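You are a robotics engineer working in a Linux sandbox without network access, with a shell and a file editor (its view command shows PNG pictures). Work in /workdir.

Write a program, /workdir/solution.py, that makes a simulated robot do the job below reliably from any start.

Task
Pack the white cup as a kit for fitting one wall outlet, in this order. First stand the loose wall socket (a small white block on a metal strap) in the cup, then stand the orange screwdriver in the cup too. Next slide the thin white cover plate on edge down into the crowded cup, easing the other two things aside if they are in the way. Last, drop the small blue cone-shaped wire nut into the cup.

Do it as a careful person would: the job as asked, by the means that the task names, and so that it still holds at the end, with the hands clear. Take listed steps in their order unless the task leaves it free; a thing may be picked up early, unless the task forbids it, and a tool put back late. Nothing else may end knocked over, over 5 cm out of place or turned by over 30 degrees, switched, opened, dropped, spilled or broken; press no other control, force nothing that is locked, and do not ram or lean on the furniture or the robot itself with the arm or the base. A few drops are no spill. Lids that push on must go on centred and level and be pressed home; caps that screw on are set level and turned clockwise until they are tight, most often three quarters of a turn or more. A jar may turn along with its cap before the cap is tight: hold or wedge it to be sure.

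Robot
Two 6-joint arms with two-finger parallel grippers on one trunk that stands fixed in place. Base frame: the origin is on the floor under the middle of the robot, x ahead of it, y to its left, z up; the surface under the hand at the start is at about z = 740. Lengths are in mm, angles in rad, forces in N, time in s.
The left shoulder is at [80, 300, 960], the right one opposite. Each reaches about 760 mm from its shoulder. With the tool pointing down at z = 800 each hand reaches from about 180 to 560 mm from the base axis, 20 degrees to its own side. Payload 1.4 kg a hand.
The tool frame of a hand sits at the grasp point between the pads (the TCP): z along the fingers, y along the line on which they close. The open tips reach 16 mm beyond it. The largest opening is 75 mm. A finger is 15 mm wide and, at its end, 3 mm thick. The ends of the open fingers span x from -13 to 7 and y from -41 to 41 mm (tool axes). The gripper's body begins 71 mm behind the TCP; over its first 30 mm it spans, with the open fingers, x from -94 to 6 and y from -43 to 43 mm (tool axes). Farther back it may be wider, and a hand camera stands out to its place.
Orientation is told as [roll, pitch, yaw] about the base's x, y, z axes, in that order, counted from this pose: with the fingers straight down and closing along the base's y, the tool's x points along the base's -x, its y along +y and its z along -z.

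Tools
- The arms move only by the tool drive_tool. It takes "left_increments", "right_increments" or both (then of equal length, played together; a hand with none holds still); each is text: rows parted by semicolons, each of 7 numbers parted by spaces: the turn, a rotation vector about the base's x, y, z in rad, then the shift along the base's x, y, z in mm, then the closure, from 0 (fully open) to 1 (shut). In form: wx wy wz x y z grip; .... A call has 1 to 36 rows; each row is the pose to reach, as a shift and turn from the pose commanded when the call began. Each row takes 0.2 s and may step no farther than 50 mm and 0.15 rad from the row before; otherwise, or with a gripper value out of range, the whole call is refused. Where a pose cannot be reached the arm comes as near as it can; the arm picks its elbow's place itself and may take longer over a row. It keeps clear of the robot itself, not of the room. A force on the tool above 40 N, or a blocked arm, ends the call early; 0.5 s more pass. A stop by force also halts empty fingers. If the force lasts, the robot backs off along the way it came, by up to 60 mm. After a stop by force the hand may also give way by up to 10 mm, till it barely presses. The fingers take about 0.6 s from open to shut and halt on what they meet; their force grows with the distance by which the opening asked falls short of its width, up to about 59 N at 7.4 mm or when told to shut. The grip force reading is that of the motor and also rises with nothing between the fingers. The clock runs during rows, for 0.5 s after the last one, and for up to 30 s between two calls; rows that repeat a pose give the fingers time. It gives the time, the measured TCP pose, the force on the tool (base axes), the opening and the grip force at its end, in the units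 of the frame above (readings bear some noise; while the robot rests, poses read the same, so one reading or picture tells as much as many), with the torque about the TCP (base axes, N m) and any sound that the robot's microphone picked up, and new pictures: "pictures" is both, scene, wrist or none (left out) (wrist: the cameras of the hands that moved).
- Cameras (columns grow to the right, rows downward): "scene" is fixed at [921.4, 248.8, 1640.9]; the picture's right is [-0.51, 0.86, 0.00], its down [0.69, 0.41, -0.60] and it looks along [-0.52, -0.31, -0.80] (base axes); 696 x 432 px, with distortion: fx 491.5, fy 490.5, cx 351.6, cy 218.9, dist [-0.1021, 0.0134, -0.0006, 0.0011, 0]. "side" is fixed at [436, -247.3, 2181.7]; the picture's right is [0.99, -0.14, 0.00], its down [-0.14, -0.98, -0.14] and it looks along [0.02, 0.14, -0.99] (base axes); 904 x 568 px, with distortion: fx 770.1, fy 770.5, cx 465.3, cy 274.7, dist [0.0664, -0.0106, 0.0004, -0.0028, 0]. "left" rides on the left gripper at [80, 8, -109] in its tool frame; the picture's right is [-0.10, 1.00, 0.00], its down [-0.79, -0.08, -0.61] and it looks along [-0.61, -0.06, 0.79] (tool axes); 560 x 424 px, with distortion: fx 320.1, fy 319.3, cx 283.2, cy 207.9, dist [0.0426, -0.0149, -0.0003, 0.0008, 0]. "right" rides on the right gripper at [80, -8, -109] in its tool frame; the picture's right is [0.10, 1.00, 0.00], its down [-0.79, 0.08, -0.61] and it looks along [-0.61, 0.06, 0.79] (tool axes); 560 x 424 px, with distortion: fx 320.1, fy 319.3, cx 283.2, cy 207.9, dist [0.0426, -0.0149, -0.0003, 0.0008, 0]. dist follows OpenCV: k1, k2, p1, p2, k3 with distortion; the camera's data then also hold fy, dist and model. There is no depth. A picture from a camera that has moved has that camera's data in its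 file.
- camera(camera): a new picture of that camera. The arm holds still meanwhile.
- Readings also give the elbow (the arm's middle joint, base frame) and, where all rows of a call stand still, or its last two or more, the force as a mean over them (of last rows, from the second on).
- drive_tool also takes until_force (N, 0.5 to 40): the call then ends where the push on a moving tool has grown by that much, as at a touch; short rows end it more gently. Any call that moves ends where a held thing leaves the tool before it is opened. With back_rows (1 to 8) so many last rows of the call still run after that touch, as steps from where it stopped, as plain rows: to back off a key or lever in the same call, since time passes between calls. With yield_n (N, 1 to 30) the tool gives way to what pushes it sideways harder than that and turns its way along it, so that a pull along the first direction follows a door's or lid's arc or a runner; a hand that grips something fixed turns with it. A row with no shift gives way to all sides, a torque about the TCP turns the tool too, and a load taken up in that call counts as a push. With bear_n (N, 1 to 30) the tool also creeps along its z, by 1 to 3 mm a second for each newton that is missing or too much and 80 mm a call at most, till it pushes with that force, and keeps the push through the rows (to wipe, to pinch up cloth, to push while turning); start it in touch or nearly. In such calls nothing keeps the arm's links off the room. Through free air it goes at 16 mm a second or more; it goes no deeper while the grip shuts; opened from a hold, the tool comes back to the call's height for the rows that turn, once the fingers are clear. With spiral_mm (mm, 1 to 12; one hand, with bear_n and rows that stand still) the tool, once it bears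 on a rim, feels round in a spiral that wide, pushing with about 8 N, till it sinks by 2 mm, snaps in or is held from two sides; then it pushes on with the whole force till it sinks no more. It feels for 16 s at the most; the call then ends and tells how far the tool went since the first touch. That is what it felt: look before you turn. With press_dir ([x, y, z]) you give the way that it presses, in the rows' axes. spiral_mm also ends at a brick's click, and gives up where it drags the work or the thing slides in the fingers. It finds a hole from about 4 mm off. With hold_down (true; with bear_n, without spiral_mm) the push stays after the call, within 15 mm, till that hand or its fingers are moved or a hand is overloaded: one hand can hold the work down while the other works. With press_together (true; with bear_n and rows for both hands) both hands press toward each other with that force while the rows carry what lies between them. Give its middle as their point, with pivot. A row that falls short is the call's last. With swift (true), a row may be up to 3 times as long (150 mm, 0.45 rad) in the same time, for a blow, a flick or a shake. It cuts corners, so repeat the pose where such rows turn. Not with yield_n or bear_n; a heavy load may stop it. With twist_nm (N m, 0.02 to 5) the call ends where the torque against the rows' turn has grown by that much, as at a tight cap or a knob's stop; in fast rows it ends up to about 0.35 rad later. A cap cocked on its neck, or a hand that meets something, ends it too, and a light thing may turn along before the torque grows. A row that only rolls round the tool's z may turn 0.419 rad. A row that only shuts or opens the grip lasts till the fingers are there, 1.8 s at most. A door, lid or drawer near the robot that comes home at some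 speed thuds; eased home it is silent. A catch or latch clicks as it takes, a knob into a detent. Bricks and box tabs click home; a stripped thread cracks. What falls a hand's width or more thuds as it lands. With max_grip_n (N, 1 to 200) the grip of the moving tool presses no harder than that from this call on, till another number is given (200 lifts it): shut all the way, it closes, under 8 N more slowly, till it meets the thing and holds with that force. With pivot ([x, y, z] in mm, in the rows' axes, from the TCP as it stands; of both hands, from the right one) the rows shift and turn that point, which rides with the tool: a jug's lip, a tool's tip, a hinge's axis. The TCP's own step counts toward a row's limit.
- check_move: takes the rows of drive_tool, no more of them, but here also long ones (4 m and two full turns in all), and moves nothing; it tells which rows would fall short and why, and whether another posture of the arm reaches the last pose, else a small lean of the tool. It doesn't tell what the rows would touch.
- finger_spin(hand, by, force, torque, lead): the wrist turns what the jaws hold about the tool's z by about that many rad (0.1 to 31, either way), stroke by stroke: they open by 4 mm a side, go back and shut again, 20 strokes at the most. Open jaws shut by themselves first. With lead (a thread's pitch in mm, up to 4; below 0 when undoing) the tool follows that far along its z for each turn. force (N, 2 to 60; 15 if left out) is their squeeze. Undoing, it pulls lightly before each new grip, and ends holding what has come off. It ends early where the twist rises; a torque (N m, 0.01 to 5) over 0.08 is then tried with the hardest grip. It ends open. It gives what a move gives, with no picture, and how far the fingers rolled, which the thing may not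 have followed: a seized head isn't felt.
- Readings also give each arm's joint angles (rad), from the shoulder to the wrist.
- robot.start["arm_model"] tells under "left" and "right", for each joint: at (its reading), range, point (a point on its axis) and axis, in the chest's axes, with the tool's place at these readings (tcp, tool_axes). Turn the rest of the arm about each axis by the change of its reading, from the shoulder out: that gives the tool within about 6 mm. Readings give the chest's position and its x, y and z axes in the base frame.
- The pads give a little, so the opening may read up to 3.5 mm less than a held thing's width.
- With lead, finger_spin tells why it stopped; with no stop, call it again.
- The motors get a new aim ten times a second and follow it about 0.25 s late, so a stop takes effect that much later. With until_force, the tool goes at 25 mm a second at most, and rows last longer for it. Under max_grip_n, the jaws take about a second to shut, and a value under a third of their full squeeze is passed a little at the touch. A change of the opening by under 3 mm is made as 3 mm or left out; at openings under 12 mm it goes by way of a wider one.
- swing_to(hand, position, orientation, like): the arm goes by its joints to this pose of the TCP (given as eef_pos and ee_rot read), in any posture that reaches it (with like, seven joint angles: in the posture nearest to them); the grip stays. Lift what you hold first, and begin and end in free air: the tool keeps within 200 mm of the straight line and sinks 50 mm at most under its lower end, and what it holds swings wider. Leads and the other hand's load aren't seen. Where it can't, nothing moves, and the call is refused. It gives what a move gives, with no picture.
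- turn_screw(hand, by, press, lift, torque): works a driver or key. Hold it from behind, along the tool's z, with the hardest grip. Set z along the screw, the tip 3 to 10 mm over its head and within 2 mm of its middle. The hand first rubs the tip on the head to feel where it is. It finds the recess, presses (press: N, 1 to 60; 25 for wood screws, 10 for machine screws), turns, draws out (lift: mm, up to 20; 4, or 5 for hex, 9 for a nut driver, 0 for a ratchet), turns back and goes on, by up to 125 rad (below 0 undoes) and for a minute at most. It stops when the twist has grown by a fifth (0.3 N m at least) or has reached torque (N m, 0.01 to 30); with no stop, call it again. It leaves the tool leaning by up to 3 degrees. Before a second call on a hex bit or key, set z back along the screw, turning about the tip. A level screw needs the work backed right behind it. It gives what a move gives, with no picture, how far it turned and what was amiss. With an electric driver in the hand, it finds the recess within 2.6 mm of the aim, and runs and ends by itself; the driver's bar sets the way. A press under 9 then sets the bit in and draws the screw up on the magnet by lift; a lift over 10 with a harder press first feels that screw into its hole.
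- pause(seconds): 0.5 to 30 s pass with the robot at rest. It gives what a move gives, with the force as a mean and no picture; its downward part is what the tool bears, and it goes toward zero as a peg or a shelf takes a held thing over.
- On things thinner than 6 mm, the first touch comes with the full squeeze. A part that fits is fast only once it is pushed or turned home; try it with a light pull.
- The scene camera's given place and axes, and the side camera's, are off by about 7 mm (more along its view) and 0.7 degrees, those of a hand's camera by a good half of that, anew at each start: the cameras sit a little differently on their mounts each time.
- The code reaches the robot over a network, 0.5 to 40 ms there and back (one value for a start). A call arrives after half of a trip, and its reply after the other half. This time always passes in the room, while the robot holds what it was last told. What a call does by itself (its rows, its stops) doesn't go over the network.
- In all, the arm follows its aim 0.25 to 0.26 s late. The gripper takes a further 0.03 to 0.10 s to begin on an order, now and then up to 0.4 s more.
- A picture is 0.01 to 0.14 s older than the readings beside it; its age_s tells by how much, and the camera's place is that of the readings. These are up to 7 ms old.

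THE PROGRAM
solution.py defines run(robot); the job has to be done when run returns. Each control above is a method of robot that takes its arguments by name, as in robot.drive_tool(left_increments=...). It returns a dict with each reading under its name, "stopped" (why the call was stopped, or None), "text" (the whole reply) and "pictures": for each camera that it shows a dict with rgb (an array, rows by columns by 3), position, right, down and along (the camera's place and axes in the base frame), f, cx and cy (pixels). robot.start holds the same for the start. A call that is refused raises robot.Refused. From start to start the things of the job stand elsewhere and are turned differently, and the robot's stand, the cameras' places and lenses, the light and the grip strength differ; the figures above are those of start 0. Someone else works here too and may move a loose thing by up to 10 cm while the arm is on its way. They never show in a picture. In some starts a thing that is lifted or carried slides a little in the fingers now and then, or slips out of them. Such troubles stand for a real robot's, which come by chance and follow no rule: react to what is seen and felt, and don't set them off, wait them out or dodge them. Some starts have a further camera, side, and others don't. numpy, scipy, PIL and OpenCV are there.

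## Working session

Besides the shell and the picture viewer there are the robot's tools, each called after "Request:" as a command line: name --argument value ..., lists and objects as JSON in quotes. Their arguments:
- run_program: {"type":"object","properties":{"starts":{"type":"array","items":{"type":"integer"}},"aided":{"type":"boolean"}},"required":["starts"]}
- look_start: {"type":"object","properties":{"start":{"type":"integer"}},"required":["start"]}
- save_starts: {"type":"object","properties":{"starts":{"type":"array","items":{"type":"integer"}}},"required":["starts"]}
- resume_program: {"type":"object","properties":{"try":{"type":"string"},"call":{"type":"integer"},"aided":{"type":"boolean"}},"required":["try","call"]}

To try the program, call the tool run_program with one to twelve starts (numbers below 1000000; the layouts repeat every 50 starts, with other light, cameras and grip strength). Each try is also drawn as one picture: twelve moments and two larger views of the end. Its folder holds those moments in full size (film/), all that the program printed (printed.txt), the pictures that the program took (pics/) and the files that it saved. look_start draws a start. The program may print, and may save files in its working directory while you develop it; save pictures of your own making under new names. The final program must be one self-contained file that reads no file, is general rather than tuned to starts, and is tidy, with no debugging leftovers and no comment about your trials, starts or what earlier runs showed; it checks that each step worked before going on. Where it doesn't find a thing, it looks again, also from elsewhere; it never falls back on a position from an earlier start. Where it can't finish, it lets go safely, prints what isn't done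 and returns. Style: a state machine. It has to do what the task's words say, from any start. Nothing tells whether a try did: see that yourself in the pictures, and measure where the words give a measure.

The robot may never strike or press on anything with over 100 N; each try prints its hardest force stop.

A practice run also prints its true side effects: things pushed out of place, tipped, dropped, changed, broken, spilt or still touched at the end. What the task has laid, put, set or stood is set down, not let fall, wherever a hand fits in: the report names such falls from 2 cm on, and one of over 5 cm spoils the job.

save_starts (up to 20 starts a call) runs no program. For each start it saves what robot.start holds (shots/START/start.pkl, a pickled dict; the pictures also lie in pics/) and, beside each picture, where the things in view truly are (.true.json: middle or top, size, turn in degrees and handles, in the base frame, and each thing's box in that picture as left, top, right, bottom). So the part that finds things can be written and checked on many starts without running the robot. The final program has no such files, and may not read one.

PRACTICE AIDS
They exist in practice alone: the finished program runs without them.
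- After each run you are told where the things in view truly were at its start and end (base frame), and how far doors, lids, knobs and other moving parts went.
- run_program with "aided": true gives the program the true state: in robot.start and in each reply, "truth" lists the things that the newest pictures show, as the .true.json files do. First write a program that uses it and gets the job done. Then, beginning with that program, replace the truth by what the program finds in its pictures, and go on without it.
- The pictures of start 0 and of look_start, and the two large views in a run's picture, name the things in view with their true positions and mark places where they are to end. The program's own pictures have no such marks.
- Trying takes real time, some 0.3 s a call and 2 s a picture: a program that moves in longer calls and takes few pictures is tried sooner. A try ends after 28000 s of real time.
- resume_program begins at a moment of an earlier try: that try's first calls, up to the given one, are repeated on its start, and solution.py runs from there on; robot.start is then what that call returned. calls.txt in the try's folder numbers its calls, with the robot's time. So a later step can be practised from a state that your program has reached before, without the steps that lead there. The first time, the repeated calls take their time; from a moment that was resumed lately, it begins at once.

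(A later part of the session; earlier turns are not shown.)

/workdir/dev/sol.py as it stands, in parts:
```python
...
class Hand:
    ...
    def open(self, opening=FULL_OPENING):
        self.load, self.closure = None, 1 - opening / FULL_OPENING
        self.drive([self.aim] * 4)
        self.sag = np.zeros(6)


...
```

Request:
run_program --starts '[40,41,42,43,44,45,46,47,48,49]' --aided false

```text
start 40: the program ran to its end; ended at 561 s after 322 calls; force stops 0; side effects: none; picture: runs/039_start40/film.png
truly, at the start (base frame, mm): unfitted wall receptacle middle [556.0, 185.0, 752.0], turned 52.0 degrees; wash cup top [649.0, -63.0, 744.0], turned 159.0 degrees; cross screwdriver middle [377.0, -385.0, 755.0], turned 33.0 degrees; outlet cover plate middle [504.0, 31.0, 743.0], turned -58.0 degrees; wire nut middle [603.0, 71.0, 752.0], turned -16.0 degrees; pendulum lock middle [539.0, -390.0, 787.0], turned to -0.0 degrees (shut 0.0, open 44.0); laser level switch middle [574.0, -389.0, 841.0], turned to -0.0 degrees (shut 0.0, open 44.0); laser level middle [580.0, -400.0, 787.0], turned -75.0 degrees; flagging tape middle [510.0, -140.0, 755.0], turned -90.0 degrees; wire nut middle [654.0, 374.0, 755.0], turned -97.0 degrees; stud finder middle [420.0, -580.0, 756.0], turned 70.0 degrees; wire nut middle [682.0, 342.0, 755.0], turned -87.0 degrees; wire nut middle [654.0, 469.0, 755.0], turned -180.0 degrees; stud finder switch middle [405.0, -620.0, 778.0], turned to -0.0 degrees (shut 0.0, open 44.0); wire nut middle [710.0, 311.0, 755.0], turned -171.0 degrees; wire nut middle [682.0, 438.0, 755.0], turned -175.0 degrees
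truly, at the end (base frame, mm): unfitted wall receptacle middle [678.0, -75.0, 796.0], turned 63.0 degrees; wash cup top [658.0, -70.0, 744.0], turned 161.0 degrees; cross screwdriver middle [660.0, -88.0, 833.0], turned 62.0 degrees; outlet cover plate middle [647.0, -64.0, 801.0], turned 64.0 degrees; wire nut middle [677.0, -45.0, 784.0], turned -21.0 degrees; laser level switch middle [574.0, -389.0, 841.0], turned to -0.0 degrees (shut 0.0, open 44.0); pendulum lock middle [539.0, -390.0, 787.0], turned to -0.0 degrees (shut 0.0, open 44.0); stud finder middle [420.0, -580.0, 756.0], turned 70.0 degrees; stud finder switch middle [405.0, -620.0, 778.0], turned to -0.0 degrees (shut 0.0, open 44.0); laser level middle [580.0, -400.0, 787.0], turned -75.0 degrees; flagging tape middle [510.0, -140.0, 755.0], turned -90.0 degrees; electrical box middle [580.0, -580.0, 775.0], turned -40.0 degrees; wire nut middle [654.0, 374.0, 755.0], turned -97.0 degrees; wire nut middle [654.0, 469.0, 755.0], turned -180.0 degrees
truly, parts that move: pendulum lock turns from 0 (shut) to 44 (open) degrees: -0 at the start, -0 to -0 on the way, -0 at the end; laser level switch turns from 0 (shut) to 44 (open) degrees: -0 at the start, -0 to -0 on the way, -0 at the end; stud finder switch turns from 0 (shut) to 44 (open) degrees: -0 at the start, -0 to -0 on the way, -0 at the end; voltage pen switch turns from 0 (shut) to 44 (open) degrees: -0 at the start, -0 to -0 on the way, -0 at the end; print button slides from 0 (shut) to 3 (open) mm: -0 at the start, -0 to -0 on the way, -0 at the end; label dial turns from 0 (shut) to 120 (open) degrees: 0 at the start, 0 to 0 on the way, 0 at the end
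Setback: the socket is not seen where it was
Setback: something was in the way of the plate
Setback: something was in the way of the plate
Setback: something was in the way of the plate
Setback: something was in the way of the plate
The cup is packed.

start 41: the program ran to its end; ended at 354 s after 193 calls; force stops 0; side effects: none; picture: runs/039_start41/film.png
truly, at the start (base frame, mm): unfitted wall receptacle middle [485.0, 338.0, 752.0], turned 19.0 degrees; wash cup top [657.0, 25.0, 744.0], turned 162.0 degrees; cross screwdriver middle [442.0, -347.0, 755.0], turned 171.0 degrees; outlet cover plate middle [444.0, -45.0, 743.0], turned 90.0 degrees; wire nut middle [391.0, 70.0, 752.0], turned -86.0 degrees; pendulum lock middle [589.0, -340.0, 787.0], turned to -0.0 degrees (shut 0.0, open 44.0); flagging tape middle [510.0, -158.0, 755.0], turned -90.0 degrees; laser level switch middle [624.0, -339.0, 841.0], turned to -0.0 degrees (shut 0.0, open 44.0); laser level middle [630.0, -350.0, 787.0], turned -75.0 degrees; stud finder middle [470.0, -530.0, 756.0], turned 70.0 degrees; stud finder switch middle [455.0, -570.0, 778.0], turned to -0.0 degrees (shut 0.0, open 44.0); electrical box middle [630.0, -530.0, 775.0], turned -40.0 degrees; wire nut middle [704.0, 424.0, 755.0], turned -97.0 degrees; wire nut middle [732.0, 392.0, 755.0], turned -87.0 degrees; wire nut middle [760.0, 361.0, 755.0], turned -171.0 degrees; brush cup middle [657.0, 25.0, 795.0], turned 162.0 degrees
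truly, at the end (base frame, mm): unfitted wall receptacle middle [681.0, 10.0, 795.0], turned -119.0 degrees; wash cup top [662.0, 20.0, 744.0], turned 164.0 degrees; cross screwdriver middle [679.0, 29.0, 832.0], turned -123.0 degrees; outlet cover plate middle [651.0, 26.0, 801.0], turned -120.0 degrees; wire nut middle [656.0, -9.0, 771.0], turned -49.0 degrees; stud finder switch middle [455.0, -570.0, 778.0], turned to -0.0 degrees (shut 0.0, open 44.0); stud finder middle [470.0, -530.0, 756.0], turned 70.0 degrees; pendulum lock middle [589.0, -340.0, 787.0], turned to -0.0 degrees (shut 0.0, open 44.0); laser level switch middle [624.0, -339.0, 841.0], turned to -0.0 degrees (shut 0.0, open 44.0); flagging tape middle [510.0, -158.0, 755.0], turned -90.0 degrees; laser level middle [630.0, -350.0, 787.0], turned -75.0 degrees; electrical box middle [630.0, -530.0, 775.0], turned -40.0 degrees
truly, parts that move: pendulum lock turns from 0 (shut) to 44 (open) degrees: -0 at the start, -0 to -0 on the way, -0 at the end; laser level switch turns from 0 (shut) to 44 (open) degrees: -0 at the start, -0 to -0 on the way, -0 at the end; stud finder switch turns from 0 (shut) to 44 (open) degrees: -0 at the start, -0 to -0 on the way, -0 at the end; voltage pen switch turns from 0 (shut) to 44 (open) degrees: -0 at the start, -0 to -0 on the way, -0 at the end; print button slides from 0 (shut) to 3 (open) mm: -0 at the start, -0 to -0 on the way, -0 at the end; label dial turns from 0 (shut) to 120 (open) degrees: 0 at the start, 0 to 0 on the way, 0 at the end
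Setback: the screwdriver is not seen where it was
The cup is packed.

start 42: the program ran to its end; ended at 293 s after 168 calls; force stops 0; side effects: none; picture: runs/039_start42/film.png
truly, at the start (base frame, mm): unfitted wall receptacle middle [438.0, 357.0, 752.0], turned 26.0 degrees; cross screwdriver middle [518.0, -203.0, 755.0], turned 65.0 degrees; outlet cover plate middle [391.0, 120.0, 743.0], turned 9.0 degrees; wire nut middle [544.0, 273.0, 752.0], turned -75.0 degrees; pendulum lock middle [539.0, -440.0, 787.0], turned to -0.0 degrees (shut 0.0, open 44.0); laser level switch middle [574.0, -439.0, 841.0], turned to -0.0 degrees (shut 0.0, open 44.0); laser level middle [580.0, -450.0, 787.0], turned -75.0 degrees; brush cup middle [594.0, 144.0, 795.0], turned 77.0 degrees; wire nut middle [654.0, 324.0, 755.0], turned -97.0 degrees; wire nut middle [654.0, 419.0, 755.0], turned -180.0 degrees; wire nut middle [682.0, 292.0, 755.0], turned -87.0 degrees; wire nut middle [682.0, 388.0, 755.0], turned -175.0 degrees; flagging tape middle [460.0, -4.0, 755.0], turned -90.0 degrees; wire nut middle [682.0, 419.0, 755.0], turned -88.0 degrees; wire nut middle [710.0, 261.0, 755.0], turned -171.0 degrees; wire nut middle [710.0, 356.0, 755.0], turned -173.0 degrees
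truly, at the end (base frame, mm): unfitted wall receptacle middle [628.0, 139.0, 795.0], turned -108.0 degrees; wash cup top [608.0, 145.0, 744.0], turned 72.0 degrees; cross screwdriver middle [615.0, 127.0, 833.0], turned 74.0 degrees; outlet cover plate middle [596.0, 148.0, 801.0], turned -105.0 degrees; laser level switch middle [574.0, -439.0, 841.0], turned to -0.0 degrees (shut 0.0, open 44.0); pendulum lock middle [539.0, -440.0, 787.0], turned to -0.0 degrees (shut 0.0, open 44.0); laser level middle [580.0, -450.0, 787.0], turned -75.0 degrees; stud finder middle [420.0, -630.0, 756.0], turned 70.0 degrees; stud finder switch middle [405.0, -670.0, 778.0], turned to -0.0 degrees (shut 0.0, open 44.0); wire nut middle [654.0, 324.0, 755.0], turned -97.0 degrees; brush cup middle [608.0, 145.0, 795.0], turned 72.0 degrees; wire nut middle [654.0, 419.0, 755.0], turned -180.0 degrees
truly, parts that move: pendulum lock turns from 0 (shut) to 44 (open) degrees: -0 at the start, -0 to -0 on the way, -0 at the end; laser level switch turns from 0 (shut) to 44 (open) degrees: -0 at the start, -0 to -0 on the way, -0 at the end; stud finder switch turns from 0 (shut) to 44 (open) degrees: -0 at the start, -0 to -0 on the way, -0 at the end; voltage pen switch turns from 0 (shut) to 44 (open) degrees: -0 at the start, -0 to -0 on the way, -0 at the end; battery cover turns from 0 (shut) to 110 (open) degrees: -0 at the start, -0 to -0 on the way, -0 at the end; label dial turns from 0 (shut) to 120 (open) degrees: 0 at the start, 0 to 0 on the way, 0 at the end; print button slides from 0 (shut) to 3 (open) mm: -0 at the start, -0 to -0 on the way, -0 at the end
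The cup is packed.

start 43: the program ran to its end; ended at 337 s after 185 calls; force stops 0; side effects: none; picture: runs/039_start43/film.png
truly, at the start (base frame, mm): unfitted wall receptacle middle [309.0, 182.0, 752.0], turned 171.0 degrees; wash cup top [541.0, 104.0, 744.0], turned -120.0 degrees; cross screwdriver middle [368.0, -329.0, 755.0], turned -133.0 degrees; outlet cover plate middle [325.0, -64.0, 743.0], turned -165.0 degrees; wire nut middle [455.0, 148.0, 752.0], turned 20.0 degrees; laser level switch middle [524.0, -389.0, 841.0], turned to -0.0 degrees (shut 0.0, open 44.0); laser level middle [530.0, -400.0, 787.0], turned -75.0 degrees; flagging tape middle [455.0, -140.0, 755.0], turned -90.0 degrees; wire nut middle [604.0, 374.0, 755.0], turned -97.0 degrees; brush cup middle [541.0, 104.0, 795.0], turned -120.0 degrees; wire nut middle [632.0, 342.0, 755.0], turned -87.0 degrees; wire nut middle [660.0, 311.0, 755.0], turned -171.0 degrees; stud finder middle [370.0, -580.0, 756.0], turned 70.0 degrees; parts tray middle [660.0, 390.0, 754.0], turned -90.0 degrees; wire nut middle [660.0, 406.0, 755.0], turned -173.0 degrees; wire nut middle [688.0, 342.0, 755.0], turned 7.0 degrees
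truly, at the end (base frame, mm): unfitted wall receptacle middle [573.0, 93.0, 795.0], turned -115.0 degrees; wash cup top [553.0, 103.0, 744.0], turned -126.0 degrees; cross screwdriver middle [556.0, 85.0, 833.0], turned 69.0 degrees; outlet cover plate middle [541.0, 107.0, 801.0], turned -109.0 degrees; wire nut middle [573.0, 125.0, 766.0], turned 39.0 degrees; laser level switch middle [524.0, -389.0, 841.0], turned to -0.0 degrees (shut 0.0, open 44.0); pendulum lock middle [489.0, -390.0, 787.0], turned to -0.0 degrees (shut 0.0, open 44.0); laser level middle [530.0, -400.0, 787.0], turned -75.0 degrees; stud finder middle [370.0, -580.0, 756.0], turned 70.0 degrees; stud finder switch middle [355.0, -620.0, 778.0], turned to -0.0 degrees (shut 0.0, open 44.0); flagging tape middle [455.0, -140.0, 755.0], turned -90.0 degrees; wire nut middle [604.0, 374.0, 755.0], turned -97.0 degrees; electrical box middle [530.0, -580.0, 775.0], turned -40.0 degrees; wire nut middle [604.0, 469.0, 755.0], turned -180.0 degrees; wire nut middle [632.0, 342.0, 755.0], turned -87.0 degrees; wire nut middle [632.0, 438.0, 755.0], turned -175.0 degrees
truly, parts that move: laser level switch turns from 0 (shut) to 44 (open) degrees: -0 at the start, -0 to -0 on the way, -0 at the end; stud finder switch turns from 0 (shut) to 44 (open) degrees: -0 at the start, -0 to -0 on the way, -0 at the end; pendulum lock turns from 0 (shut) to 44 (open) degrees: -0 at the start, -0 to -0 on the way, -0 at the end; voltage pen switch turns from 0 (shut) to 44 (open) degrees: -0 at the start, -0 to -0 on the way, -0 at the end; label dial turns from 0 (shut) to 120 (open) degrees: 0 at the start, 0 to 0 on the way, 0 at the end; print button slides from 0 (shut) to 3 (open) mm: -0 at the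 start, -0 to -0 on the way, -0 at the end
Setback: the fingers did not close on the plate as they should
The cup is packed.

start 44: the program ran to its end; ended at 314 s after 173 calls; force stops 0; side effects: none; picture: runs/039_start44/film.png
truly, at the start (base frame, mm): unfitted wall receptacle middle [483.0, 490.0, 752.0], turned -3.0 degrees; wash cup top [638.0, 156.0, 744.0], turned 80.0 degrees; cross screwdriver middle [477.0, -174.0, 755.0], turned 114.0 degrees; outlet cover plate middle [392.0, 275.0, 743.0], turned -31.0 degrees; wire nut middle [529.0, 415.0, 752.0], turned -160.0 degrees; pendulum lock middle [539.0, -390.0, 787.0], turned to -0.0 degrees (shut 0.0, open 44.0); laser level switch middle [574.0, -389.0, 841.0], turned to -0.0 degrees (shut 0.0, open 44.0); laser level middle [580.0, -400.0, 787.0], turned -75.0 degrees; stud finder middle [420.0, -580.0, 756.0], turned 70.0 degrees; electrical box middle [580.0, -580.0, 775.0], turned -40.0 degrees; flagging tape middle [460.0, 37.0, 755.0], turned -90.0 degrees; nine-volt battery middle [650.0, 550.0, 748.0], turned -77.0 degrees
truly, at the end (base frame, mm): unfitted wall receptacle middle [668.0, 151.0, 796.0], turned -106.0 degrees; wash cup top [647.0, 156.0, 744.0], turned 81.0 degrees; cross screwdriver middle [662.0, 169.0, 833.0], turned -110.0 degrees; outlet cover plate middle [639.0, 159.0, 801.0], turned 71.0 degrees; wire nut middle [621.0, 159.0, 756.0], turned -164.0 degrees; laser level switch middle [574.0, -389.0, 841.0], turned to -0.0 degrees (shut 0.0, open 44.0); pendulum lock middle [539.0, -390.0, 787.0], turned to -0.0 degrees (shut 0.0, open 44.0); stud finder middle [420.0, -580.0, 756.0], turned 70.0 degrees; stud finder switch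 middle [405.0, -620.0, 778.0], turned to -0.0 degrees (shut 0.0, open 44.0); laser level middle [580.0, -400.0, 787.0], turned -75.0 degrees; electrical box middle [580.0, -580.0, 775.0], turned -40.0 degrees; wire nut middle [654.0, 374.0, 755.0], turned -97.0 degrees; flagging tape middle [460.0, 37.0, 755.0], turned -90.0 degrees; wire nut middle [654.0, 469.0, 755.0], turned -180.0 degrees
truly, parts that move: pendulum lock turns from 0 (shut) to 44 (open) degrees: -0 at the start, -0 to -0 on the way, -0 at the end; laser level switch turns from 0 (shut) to 44 (open) degrees: -0 at the start, -0 to -0 on the way, -0 at the end; voltage pen switch turns from 0 (shut) to 44 (open) degrees: -0 at the start, -0 to -0 on the way, -0 at the end; label dial turns from 0 (shut) to 120 (open) degrees: 0 at the start, 0 to 0 on the way, 0 at the end; battery cover turns from 0 (shut) to 110 (open) degrees: -0 at the start, -0 to -0 on the way, -0 at the end; print button slides from 0 (shut) to 3 (open) mm: -0 at the start, -0 to -0 on the way, -0 at the end; stud finder switch turns from 0 (shut) to 44 (open) degrees: -0 at the start, -0 to -0 on the way, -0 at the end
The cup is packed.

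start 45: the program ran to its end; ended at 449 s after 245 calls; force stops 0; side effects: none; picture: runs/039_start45/film.png
truly, at the start (base frame, mm): unfitted wall receptacle middle [399.0, 368.0, 752.0], turned 124.0 degrees; wash cup top [653.0, 92.0, 744.0], turned 156.0 degrees; cross screwdriver middle [419.0, -175.0, 755.0], turned -73.0 degrees; outlet cover plate middle [438.0, 138.0, 743.0], turned 109.0 degrees; wire nut middle [600.0, 351.0, 752.0], turned 108.0 degrees; pendulum lock middle [589.0, -340.0, 787.0], turned to -0.0 degrees (shut 0.0, open 44.0); laser level switch middle [624.0, -339.0, 841.0], turned to -0.0 degrees (shut 0.0, open 44.0); laser level middle [630.0, -350.0, 787.0], turned -75.0 degrees; stud finder middle [470.0, -530.0, 756.0], turned 70.0 degrees; stud finder switch middle [455.0, -570.0, 778.0], turned to -0.0 degrees (shut 0.0, open 44.0); flagging tape middle [510.0, 14.0, 755.0], turned -90.0 degrees; brush cup middle [653.0, 92.0, 795.0], turned 156.0 degrees; electrical box middle [630.0, -530.0, 775.0], turned -40.0 degrees; wire nut middle [704.0, 424.0, 755.0], turned -97.0 degrees; wire nut middle [732.0, 392.0, 755.0], turned -87.0 degrees; wire nut middle [760.0, 361.0, 755.0], turned -171.0 degrees
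truly, at the end (base frame, mm): unfitted wall receptacle middle [680.0, 83.0, 796.0], turned -111.0 degrees; wash cup top [659.0, 91.0, 744.0], turned 159.0 degrees; cross screwdriver middle [674.0, 103.0, 833.0], turned -111.0 degrees; outlet cover plate middle [647.0, 96.0, 801.0], turned -110.0 degrees; wire nut middle [914.0, 338.0, 746.0], turned -79.0 degrees; stud finder middle [470.0, -530.0, 756.0], turned 70.0 degrees; stud finder switch middle [455.0, -570.0, 778.0], turned to -0.0 degrees (shut 0.0, open 44.0); pendulum lock middle [589.0, -340.0, 787.0], turned to -0.0 degrees (shut 0.0, open 44.0); laser level switch middle [624.0, -339.0, 841.0], turned to -0.0 degrees (shut 0.0, open 44.0); laser level middle [630.0, -350.0, 787.0], turned -75.0 degrees; electrical box middle [630.0, -530.0, 775.0], turned -40.0 degrees
truly, parts that move: pendulum lock turns from 0 (shut) to 44 (open) degrees: -0 at the start, -0 to -0 on the way, -0 at the end; laser level switch turns from 0 (shut) to 44 (open) degrees: -0 at the start, -0 to -0 on the way, -0 at the end; stud finder switch turns from 0 (shut) to 44 (open) degrees: -0 at the start, -0 to -0 on the way, -0 at the end; voltage pen switch turns from 0 (shut) to 44 (open) degrees: -0 at the start, -0 to -0 on the way, -0 at the end; print button slides from 0 (shut) to 3 (open) mm: -0 at the start, -0 to -0 on the way, -0 at the end; label dial turns from 0 (shut) to 120 (open) degrees: 0 at the start, 0 to 0 on the way, 0 at the end
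Setback: the left hand missed the screwdriver
Setback: the nut slipped out of the left hand
Setback: the nut was not found
Setback: the nut was not found
Setback: the nut was not found
Setback: the nut was not found
Not in the cup: nut

start 46: the program ran to its end; ended at 301 s after 181 calls; force stops 0; side effects: none; picture: runs/039_start46/film.png
truly, at the start (base frame, mm): unfitted wall receptacle middle [342.0, 126.0, 752.0], turned -7.0 degrees; wash cup top [539.0, -117.0, 744.0], turned -101.0 degrees; cross screwdriver middle [333.0, -411.0, 755.0], turned 22.0 degrees; outlet cover plate middle [292.0, -32.0, 743.0], turned -172.0 degrees; wire nut middle [485.0, -10.0, 752.0], turned -128.0 degrees; flagging tape middle [410.0, -284.0, 755.0], turned -90.0 degrees; laser level switch middle [524.0, -439.0, 841.0], turned to -0.0 degrees (shut 0.0, open 44.0); pendulum lock middle [489.0, -440.0, 787.0], turned to -0.0 degrees (shut 0.0, open 44.0); laser level middle [530.0, -450.0, 787.0], turned -75.0 degrees; wire nut middle [604.0, 324.0, 755.0], turned -97.0 degrees; brush cup middle [539.0, -117.0, 795.0], turned -101.0 degrees; wire nut middle [632.0, 292.0, 755.0], turned -87.0 degrees; wire nut middle [604.0, 419.0, 755.0], turned -180.0 degrees; wire nut middle [632.0, 388.0, 755.0], turned -175.0 degrees; wire nut middle [632.0, 419.0, 755.0], turned -88.0 degrees; wire nut middle [660.0, 261.0, 755.0], turned -171.0 degrees
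truly, at the end (base frame, mm): unfitted wall receptacle middle [567.0, -137.0, 795.0], turned -139.0 degrees; wash cup top [553.0, -122.0, 744.0], turned -107.0 degrees; cross screwdriver middle [551.0, -140.0, 833.0], turned 49.0 degrees; outlet cover plate middle [543.0, -113.0, 801.0], turned -131.0 degrees; wire nut middle [572.0, -100.0, 775.0], turned 17.0 degrees; flagging tape middle [410.0, -284.0, 755.0], turned -90.0 degrees; laser level switch middle [524.0, -439.0, 841.0], turned to -0.0 degrees (shut 0.0, open 44.0); pendulum lock middle [489.0, -440.0, 787.0], turned to -0.0 degrees (shut 0.0, open 44.0); laser level middle [530.0, -450.0, 787.0], turned -75.0 degrees; stud finder middle [370.0, -630.0, 756.0], turned 70.0 degrees; stud finder switch middle [355.0, -670.0, 778.0], turned to -0.0 degrees (shut 0.0, open 44.0); wire nut middle [604.0, 324.0, 755.0], turned -97.0 degrees; wire nut middle [604.0, 419.0, 755.0], turned -180.0 degrees; brush cup middle [553.0, -122.0, 795.0], turned -107.0 degrees; wire nut middle [632.0, 388.0, 755.0], turned -175.0 degrees; nine-volt battery middle [600.0, 500.0, 748.0], turned -77.0 degrees
truly, parts that move: laser level switch turns from 0 (shut) to 44 (open) degrees: -0 at the start, -0 to -0 on the way, -0 at the end; pendulum lock turns from 0 (shut) to 44 (open) degrees: -0 at the start, -0 to -0 on the way, -0 at the end; stud finder switch turns from 0 (shut) to 44 (open) degrees: -0 at the start, -0 to -0 on the way, -0 at the end; voltage pen switch turns from 0 (shut) to 44 (open) degrees: -0 at the start, -0 to -0 on the way, -0 at the end; print button slides from 0 (shut) to 3 (open) mm: -0 at the start, -0 to -0 on the way, -0 at the end; label dial turns from 0 (shut) to 120 (open) degrees: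 0 at the start, 0 to 0 on the way, 0 at the end
The cup is packed.

start 47: the program ran to its end; ended at 364 s after 193 calls; force stops 0; side effects: none; picture: runs/039_start47/film.png
truly, at the start (base frame, mm): unfitted wall receptacle middle [372.0, 277.0, 752.0], turned 138.0 degrees; wash cup top [419.0, 141.0, 744.0], turned -178.0 degrees; cross screwdriver middle [360.0, -291.0, 755.0], turned 85.0 degrees; outlet cover plate middle [304.0, 9.0, 743.0], turned -173.0 degrees; wire nut middle [267.0, 209.0, 752.0], turned 36.0 degrees; brush cup middle [419.0, 141.0, 795.0], turned -178.0 degrees; laser level switch middle [524.0, -439.0, 841.0], turned to -0.0 degrees (shut 0.0, open 44.0); pendulum lock middle [489.0, -440.0, 787.0], turned to -0.0 degrees (shut 0.0, open 44.0); laser level middle [530.0, -450.0, 787.0], turned -75.0 degrees; flagging tape middle [410.0, -101.0, 755.0], turned -90.0 degrees; wire nut middle [604.0, 324.0, 755.0], turned -97.0 degrees; wire nut middle [632.0, 292.0, 755.0], turned -87.0 degrees; wire nut middle [632.0, 388.0, 755.0], turned -175.0 degrees; wire nut middle [632.0, 419.0, 755.0], turned -88.0 degrees; wire nut middle [660.0, 261.0, 755.0], turned -171.0 degrees; wire nut middle [660.0, 356.0, 755.0], turned -173.0 degrees
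truly, at the end (base frame, mm): unfitted wall receptacle middle [444.0, 130.0, 796.0], turned 67.0 degrees; wash cup top [423.0, 139.0, 744.0], turned -177.0 degrees; cross screwdriver middle [439.0, 149.0, 833.0], turned -113.0 degrees; outlet cover plate middle [413.0, 144.0, 801.0], turned -115.0 degrees; wire nut middle [405.0, 151.0, 750.0], turned 66.0 degrees; laser level switch middle [524.0, -439.0, 841.0], turned to -0.0 degrees (shut 0.0, open 44.0); pendulum lock middle [489.0, -440.0, 787.0], turned to -0.0 degrees (shut 0.0, open 44.0); laser level middle [530.0, -450.0, 787.0], turned -75.0 degrees; brush cup middle [423.0, 139.0, 795.0], turned -177.0 degrees; stud finder middle [370.0, -630.0, 756.0], turned 70.0 degrees; flagging tape middle [410.0, -101.0, 755.0], turned -90.0 degrees; stud finder switch middle [355.0, -670.0, 778.0], turned to -0.0 degrees (shut 0.0, open 44.0); wire nut middle [604.0, 324.0, 755.0], turned -97.0 degrees; wire nut middle [604.0, 419.0, 755.0], turned -180.0 degrees; nine-volt battery middle [600.0, 500.0, 748.0], turned -77.0 degrees; wire nut middle [632.0, 388.0, 755.0], turned -175.0 degrees
truly, parts that move: laser level switch turns from 0 (shut) to 44 (open) degrees: -0 at the start, -0 to -0 on the way, -0 at the end; pendulum lock turns from 0 (shut) to 44 (open) degrees: -0 at the start, -0 to -0 on the way, -0 at the end; voltage pen switch turns from 0 (shut) to 44 (open) degrees: -0 at the start, -0 to -0 on the way, -0 at the end; stud finder switch turns from 0 (shut) to 44 (open) degrees: -0 at the start, -0 to -0 on the way, -0 at the end
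Setback: the plate is not seen where it was
Setback: the left arm fell short of a pose
The cup is packed.

start 48: the program ran to its end; ended at 300 s after 169 calls; force stops 0; side effects: none; picture: runs/039_start48/film.png
truly, at the start (base frame, mm): unfitted wall receptacle middle [510.0, 240.0, 752.0], turned 5.0 degrees; wash cup top [505.0, 59.0, 744.0], turned 150.0 degrees; cross screwdriver middle [417.0, -284.0, 755.0], turned -27.0 degrees; outlet cover plate middle [362.0, 30.0, 743.0], turned 38.0 degrees; wire nut middle [340.0, 148.0, 752.0], turned -13.0 degrees; pendulum lock middle [539.0, -340.0, 787.0], turned to -0.0 degrees (shut 0.0, open 44.0); laser level switch middle [574.0, -339.0, 841.0], turned to -0.0 degrees (shut 0.0, open 44.0); laser level middle [580.0, -350.0, 787.0], turned -75.0 degrees; flagging tape middle [460.0, -132.0, 755.0], turned -90.0 degrees; stud finder middle [420.0, -530.0, 756.0], turned 70.0 degrees; brush cup middle [505.0, 59.0, 795.0], turned 150.0 degrees; stud finder switch middle [405.0, -570.0, 778.0], turned to -0.0 degrees (shut 0.0, open 44.0); electrical box middle [580.0, -530.0, 775.0], turned -40.0 degrees; wire nut middle [682.0, 392.0, 755.0], turned -87.0 degrees; wire nut middle [710.0, 361.0, 755.0], turned -171.0 degrees; wire nut middle [654.0, 519.0, 755.0], turned -180.0 degrees
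truly, at the end (base frame, mm): unfitted wall receptacle middle [533.0, 46.0, 796.0], turned -117.0 degrees; wash cup top [512.0, 57.0, 744.0], turned 153.0 degrees; cross screwdriver middle [528.0, 67.0, 833.0], turned -119.0 degrees; outlet cover plate middle [502.0, 63.0, 801.0], turned 57.0 degrees; wire nut middle [518.0, 27.0, 756.0], turned 6.0 degrees; laser level switch middle [574.0, -339.0, 841.0], turned to -0.0 degrees (shut 0.0, open 44.0); stud finder middle [420.0, -530.0, 756.0], turned 70.0 degrees; pendulum lock middle [539.0, -340.0, 787.0], turned to -0.0 degrees (shut 0.0, open 44.0); stud finder switch middle [405.0, -570.0, 778.0], turned to -0.0 degrees (shut 0.0, open 44.0); laser level middle [580.0, -350.0, 787.0], turned -75.0 degrees; flagging tape middle [460.0, -132.0, 755.0], turned -90.0 degrees; electrical box middle [580.0, -530.0, 775.0], turned -40.0 degrees; brush cup middle [512.0, 57.0, 795.0], turned 153.0 degrees; wire nut middle [654.0, 424.0, 755.0], turned -97.0 degrees
truly, parts that move: pendulum lock turns from 0 (shut) to 44 (open) degrees: -0 at the start, -0 to -0 on the way, -0 at the end; laser level switch turns from 0 (shut) to 44 (open) degrees: -0 at the start, -0 to -0 on the way, -0 at the end; stud finder switch turns from 0 (shut) to 44 (open) degrees: -0 at the start, -0 to -0 on the way, -0 at the end; voltage pen switch turns from 0 (shut) to 44 (open) degrees: -0 at the start, -0 to -0 on the way, -0 at the end
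The cup is packed.

start 49: the program ran to its end; ended at 310 s after 170 calls; force stops 0; side effects: none; picture: runs/039_start49/film.png
truly, at the start (base frame, mm): unfitted wall receptacle middle [539.0, 465.0, 752.0], turned -143.0 degrees; wash cup top [650.0, 71.0, 744.0], turned 1.0 degrees; cross screwdriver middle [462.0, -219.0, 755.0], turned -154.0 degrees; outlet cover plate middle [416.0, 109.0, 743.0], turned 33.0 degrees; wire nut middle [584.0, 265.0, 752.0], turned -144.0 degrees; pendulum lock middle [589.0, -390.0, 787.0], turned to -0.0 degrees (shut 0.0, open 44.0); laser level switch middle [624.0, -389.0, 841.0], turned to -0.0 degrees (shut 0.0, open 44.0); laser level middle [630.0, -400.0, 787.0], turned -75.0 degrees; stud finder middle [470.0, -580.0, 756.0], turned 70.0 degrees; flagging tape middle [510.0, -28.0, 755.0], turned -90.0 degrees; electrical box middle [630.0, -580.0, 775.0], turned -40.0 degrees; nine-volt battery middle [700.0, 550.0, 748.0], turned -77.0 degrees
truly, at the end (base frame, mm): unfitted wall receptacle middle [671.0, 57.0, 796.0], turned 68.0 degrees; cross screwdriver middle [667.0, 78.0, 833.0], turned -113.0 degrees; outlet cover plate middle [640.0, 72.0, 801.0], turned -114.0 degrees; wire nut middle [640.0, 44.0, 790.0], turned -83.0 degrees; pendulum lock middle [589.0, -390.0, 787.0], turned to -0.0 degrees (shut 0.0, open 44.0); laser level switch middle [624.0, -389.0, 841.0], turned to -0.0 degrees (shut 0.0, open 44.0); stud finder middle [470.0, -580.0, 756.0], turned 70.0 degrees; stud finder switch middle [455.0, -620.0, 778.0], turned to -0.0 degrees (shut 0.0, open 44.0); laser level middle [630.0, -400.0, 787.0], turned -75.0 degrees
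truly, parts that move: pendulum lock turns from 0 (shut) to 44 (open) degrees: -0 at the start, -0 to -0 on the way, -0 at the end; laser level switch turns from 0 (shut) to 44 (open) degrees: -0 at the start, -0 to -0 on the way, -0 at the end; voltage pen switch turns from 0 (shut) to 44 (open) degrees: -0 at the start, -0 to -0 on the way, -0 at the end; battery cover turns from 0 (shut) to 110 (open) degrees: -0 at the start, -0 to -0 on the way, -0 at the end; print button slides from 0 (shut) to 3 (open) mm: -0 at the start, -0 to -0 on the way, -0 at the end; label dial turns from 0 (shut) to 120 (open) degrees: 0 at the start, 0 to 0 on the way, 0 at the end; stud finder switch turns from 0 (shut) to 44 (open) degrees: -0 at the start, -0 to -0 on the way, -0 at the end
The cup is packed.
```

View /workdir/runs/039_start42/film.png

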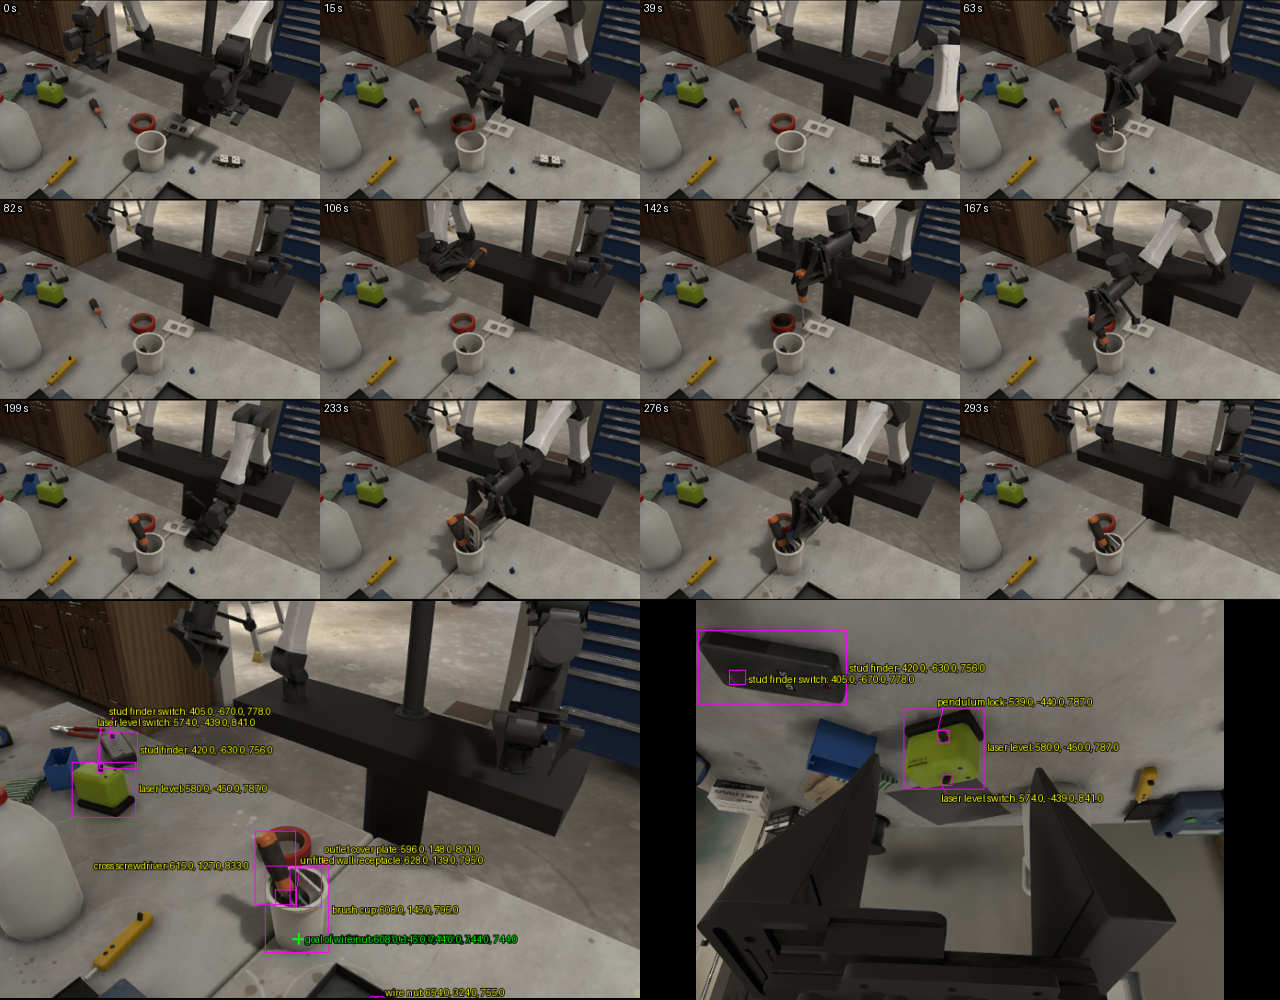

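View /workdir/runs/039_start45/film.png

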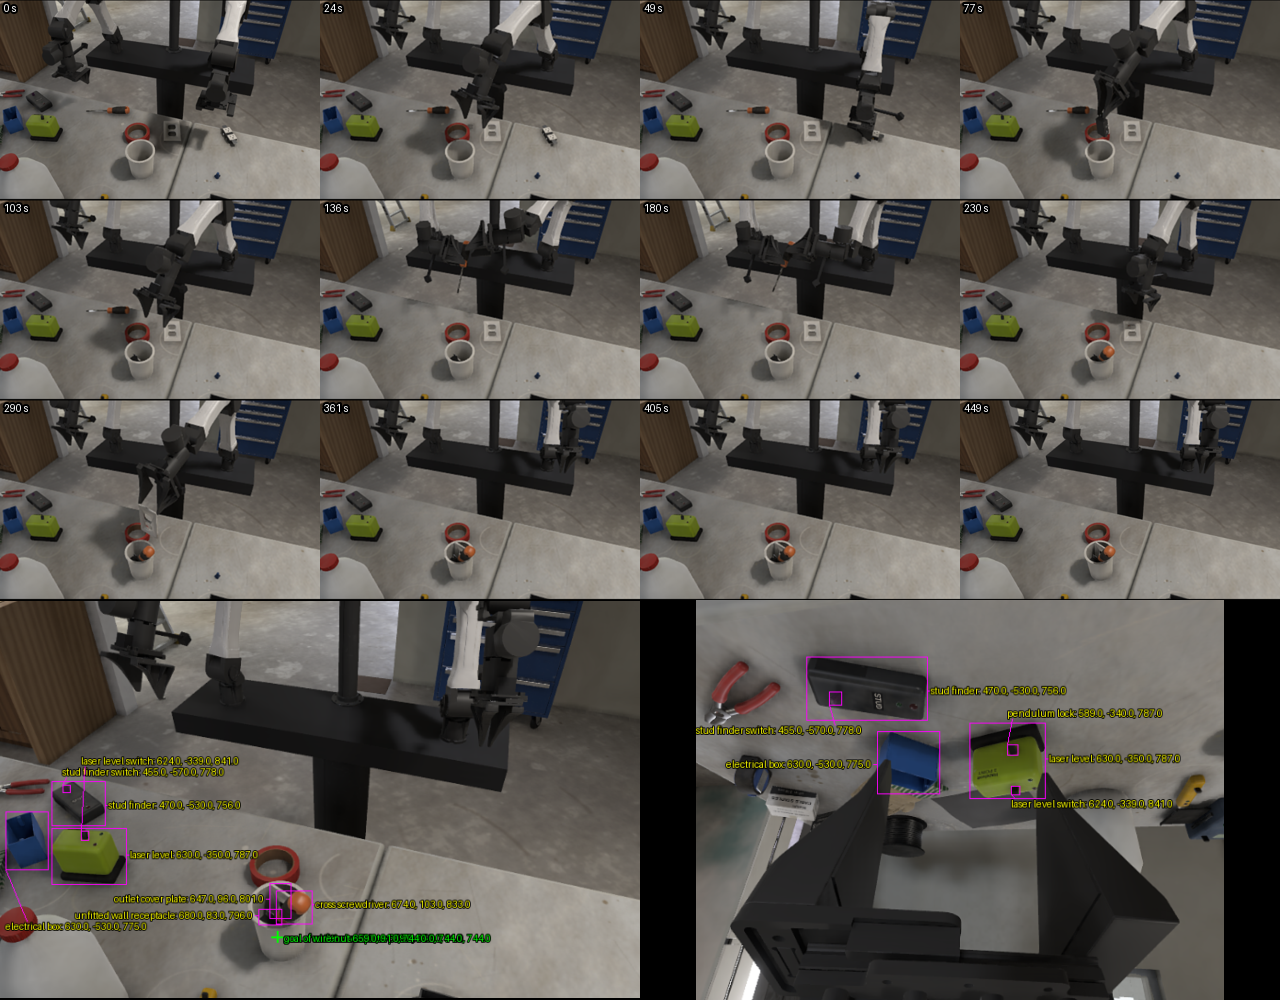

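```bash
cd /workdir; ls runs/039_start42 runs/039_start42/pics | tail -30; cat runs/039_start45/calls.txt | sed -n 150,215p | tr '\n' ';'; ls runs/039_start45/pics | tr '\n' ' '
```

```text
078_left.json
078_left.png
098_right.json
098_right.png
116_left.json
116_left.png
118_left.json
118_left.png
120_left.json
120_left.png
127_left.json
127_left.png
140_right.json
140_right.png
164_left.json
164_left.png
166_left.json
166_left.png
168_left.json
168_left.png
171_left.json
171_left.png
182_right.json
182_right.png
195_left.json
195_left.png
198_scene.json
198_scene.png
199_side.json
199_side.png
150 300.6 s drive_tool;151 301.3 s drive_tool;152 302.5 s drive_tool;153 303.2 s drive_tool;154 304.4 s drive_tool;155 305.8 s drive_tool;156 309.0 s drive_tool;157 310.9 s drive_tool;158 312.7 s drive_tool;159 315.1 s drive_tool;160 315.8 s drive_tool;161 316.9 s drive_tool;162 318.4 s drive_tool;163 321.0 s drive_tool;164 323.9 s drive_tool;165 323.9 s camera;166 327.1 s drive_tool;167 327.2 s camera;168 328.6 s drive_tool;169 328.6 s camera;170 329.9 s drive_tool;171 330.7 s drive_tool;172 330.7 s camera;173 332.0 s drive_tool;174 332.8 s drive_tool;175 333.6 s drive_tool;176 334.3 s drive_tool;177 335.1 s drive_tool;178 336.4 s drive_tool;179 339.8 s drive_tool;180 341.3 s drive_tool;181 343.2 s drive_tool;182 345.0 s drive_tool;183 348.9 s drive_tool;184 349.7 s swing_to;185 354.4 s drive_tool;186 354.4 s camera;187 356.1 s drive_tool;188 356.1 s camera;189 360.9 s drive_tool;190 360.9 s camera;191 361.1 s camera;192 364.4 s drive_tool;193 364.4 s camera;194 367.3 s drive_tool;195 367.3 s camera;196 370.1 s drive_tool;197 370.2 s camera;198 373.6 s drive_tool;199 376.6 s drive_tool;200 376.7 s camera;201 379.1 s drive_tool;202 379.2 s camera;203 383.0 s drive_tool;204 383.1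 s camera;205 383.2 s camera;206 386.4 s drive_tool;207 386.5 s camera;208 389.4 s drive_tool;209 389.5 s camera;210 392.1 s drive_tool;211 392.2 s camera;212 395.6 s drive_tool;213 398.6 s drive_tool;214 398.7 s camera;215 401.1 s drive_tool;000_left.json 000_left.png 000_right.json 000_right.png 000_scene.json 000_scene.png 000_side.json 000_side.png 004_scene.json 004_scene.png 005_side.json 005_side.png 008_left.json 008_left.png 010_right.json 010_right.png 014_left.json 014_left.png 017_left.json 017_left.png 019_left.json 019_left.png 038_left.json 038_left.png 040_left.json 040_left.png 054_right.json 054_right.png 068_left.json 068_left.png 072_right.json 072_right.png 074_right.json 074_right.png 076_right.json 076_right.png 086_left.json 086_left.png 089_left.json 089_left.png 109_left.json 109_left.png 112_left.json 112_left.png 125_right.json 125_right.png 138_left.json 138_left.png 141_left.json 141_left.png 143_left.json 143_left.png 145_left.json 145_left.png 164_left.json 164_left.png 168_left.json 168_left.png 179_right.json 179_right.png 198_left.json 198_left.png 200_left.json 200_left.png 202_left.json 202_left.png 205_left.json 205_left.png 220_left.json 220_left.png 222_left.json 222_left.png 225_scene.json 225_scene.png 226_side.json 226_side.png 228_left.json 228_left.png 230_left.json 230_left.png 232_left.json 232_left.png 235_right.json 235_right.png 237_right.json 237_right.png 240_scene.json 240_scene.png 241_side.json 241_side.png 243_left.json 243_left.png 245_left.json 245_left.png 247_left.json 247_left.png 250_right.json 250_right.png 252_right.json 252_right.png 255_scene.json 255_scene.png 256_side.json 256_side.png 258_left.json 258_left.png 260_left.json 260_left.png 262_left.json 262_left.png 265_right.json 265_right.png 267_right.json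 267_right.png 270_scene.json 270_scene.png 271_side.json 271_side.png 273_left.json 273_left.png 275_left.json 275_left.png 277_left.json 277_left.png 280_right.json 280_right.png 282_right.json 282_right.png 
```

```bash
cd /workdir; cat > /tmp/endv.py <<'E'
import sys,glob,json,cv2,numpy as np
sys.path.insert(0,'/workdir/dev')
cups={40:(658,-70),41:(662,20),42:(608,145),43:(553,103),44:(647,156),46:(553,-122),47:(423,139),48:(512,57),49:(651,66)}
tiles=[]
for s,c in cups.items():
    d='/workdir/runs/039_start%d/pics/'%s
    for cam in ('left',):
        f=sorted(glob.glob(d+'*_%s.png'%cam))[-1];j=json.load(open(f[:-3]+'json'))
        im=cv2.imread(f)
        v=np.array([*c,835.])-j['position'];z=v@j['along'];u=j['cx']+j['f']*(v@j['right'])/z;w=j['cy']+j['f']*(v@j['down'])/z
        r=int(j['f']*75/z)
        t=cv2.getRectSubPix(im,(2*r,2*r),(float(u),float(w)));t=cv2.resize(t,(360,360),interpolation=cv2.INTER_CUBIC)
        t=(255*(t/255.)**.6).astype(np.uint8)[::-1,::-1].copy()
        cv2.putText(t,str(s),(5,25),0,.8,(0,255,255),2);tiles.append(t)
cv2.imwrite('/tmp/endv.png',np.vstack([np.hstack(tiles[i:i+3]) for i in (0,3,6)]))
E
python3 /tmp/endv.py
```

```text
(no output)
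```

View /tmp/endv.png

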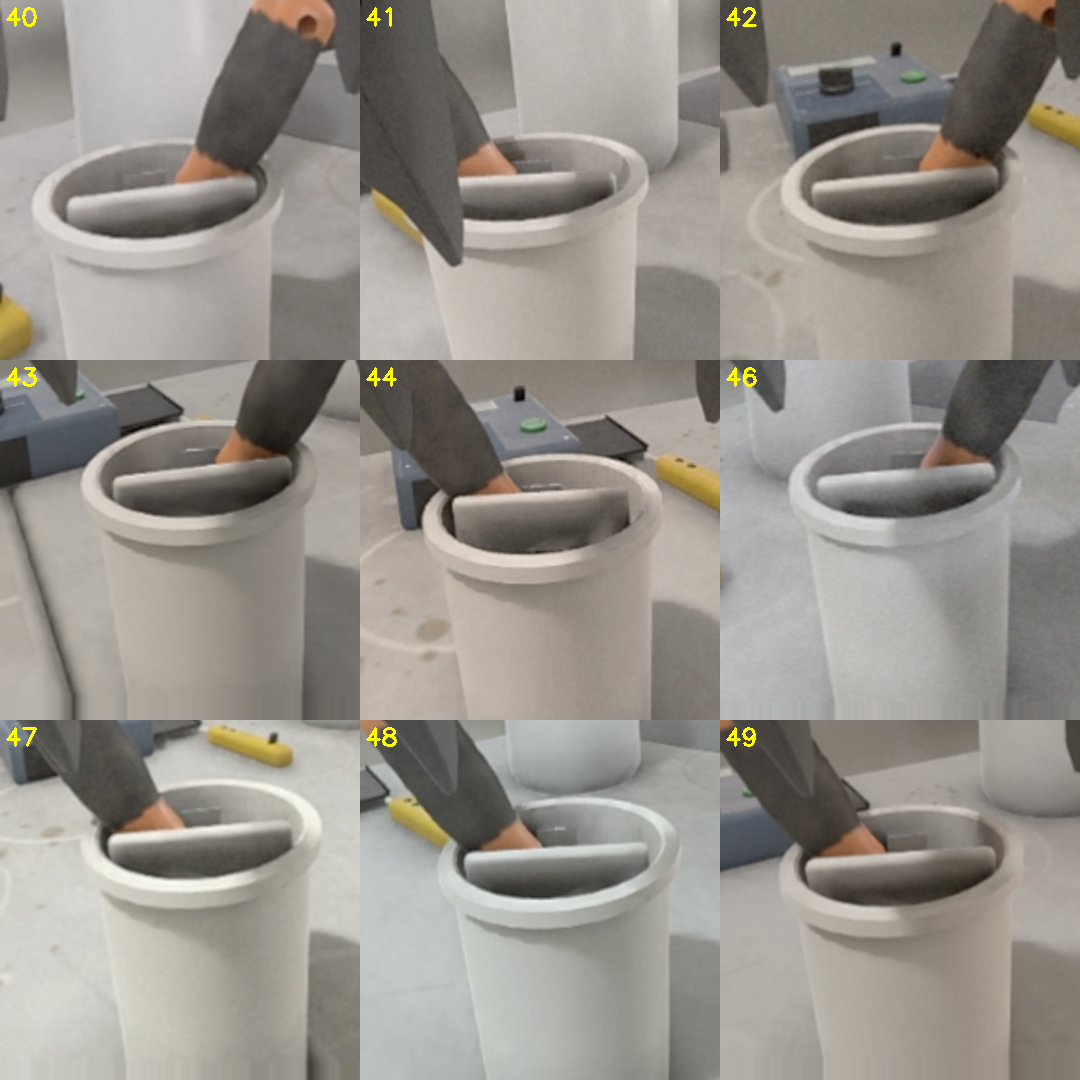

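```bash
cd /workdir; cat > /tmp/e2.py <<'E'
import json,cv2,numpy as np
tiles=[]
for f in ('runs/039_start42/pics/199_side.png','runs/039_start42/pics/198_scene.png'):
    j=json.load(open(f[:-3]+'json'));im=cv2.imread(f)
    v=np.array([608,145,820.])-j['position'];z=v@j['along'];u=j['cx']+j['f']*(v@j['right'])/z;w=j['cy']+j['f']*(v@j['down'])/z
    r=int(j['f']*80/z);t=cv2.getRectSubPix(im,(2*r,2*r),(float(u),float(w)));t=cv2.resize(t,(500,500),interpolation=cv2.INTER_CUBIC)
    tiles.append((255*(t/255.)**.6).astype(np.uint8))
cv2.imwrite('/tmp/e2.png',np.hstack(tiles))
E
python3 /tmp/e2.py; tail -14 runs/039_start42/calls.txt
```

```text
155 277.1 s drive_tool
156 277.8 s drive_tool
157 279.2 s drive_tool
158 279.9 s drive_tool
159 280.6 s drive_tool
160 281.3 s drive_tool
161 282.2 s drive_tool
162 284.6 s drive_tool
163 287.1 s drive_tool
164 289.3 s drive_tool
165 289.3 s camera
166 292.9 s drive_tool
167 292.9 s camera
168 293.1 s camera
```

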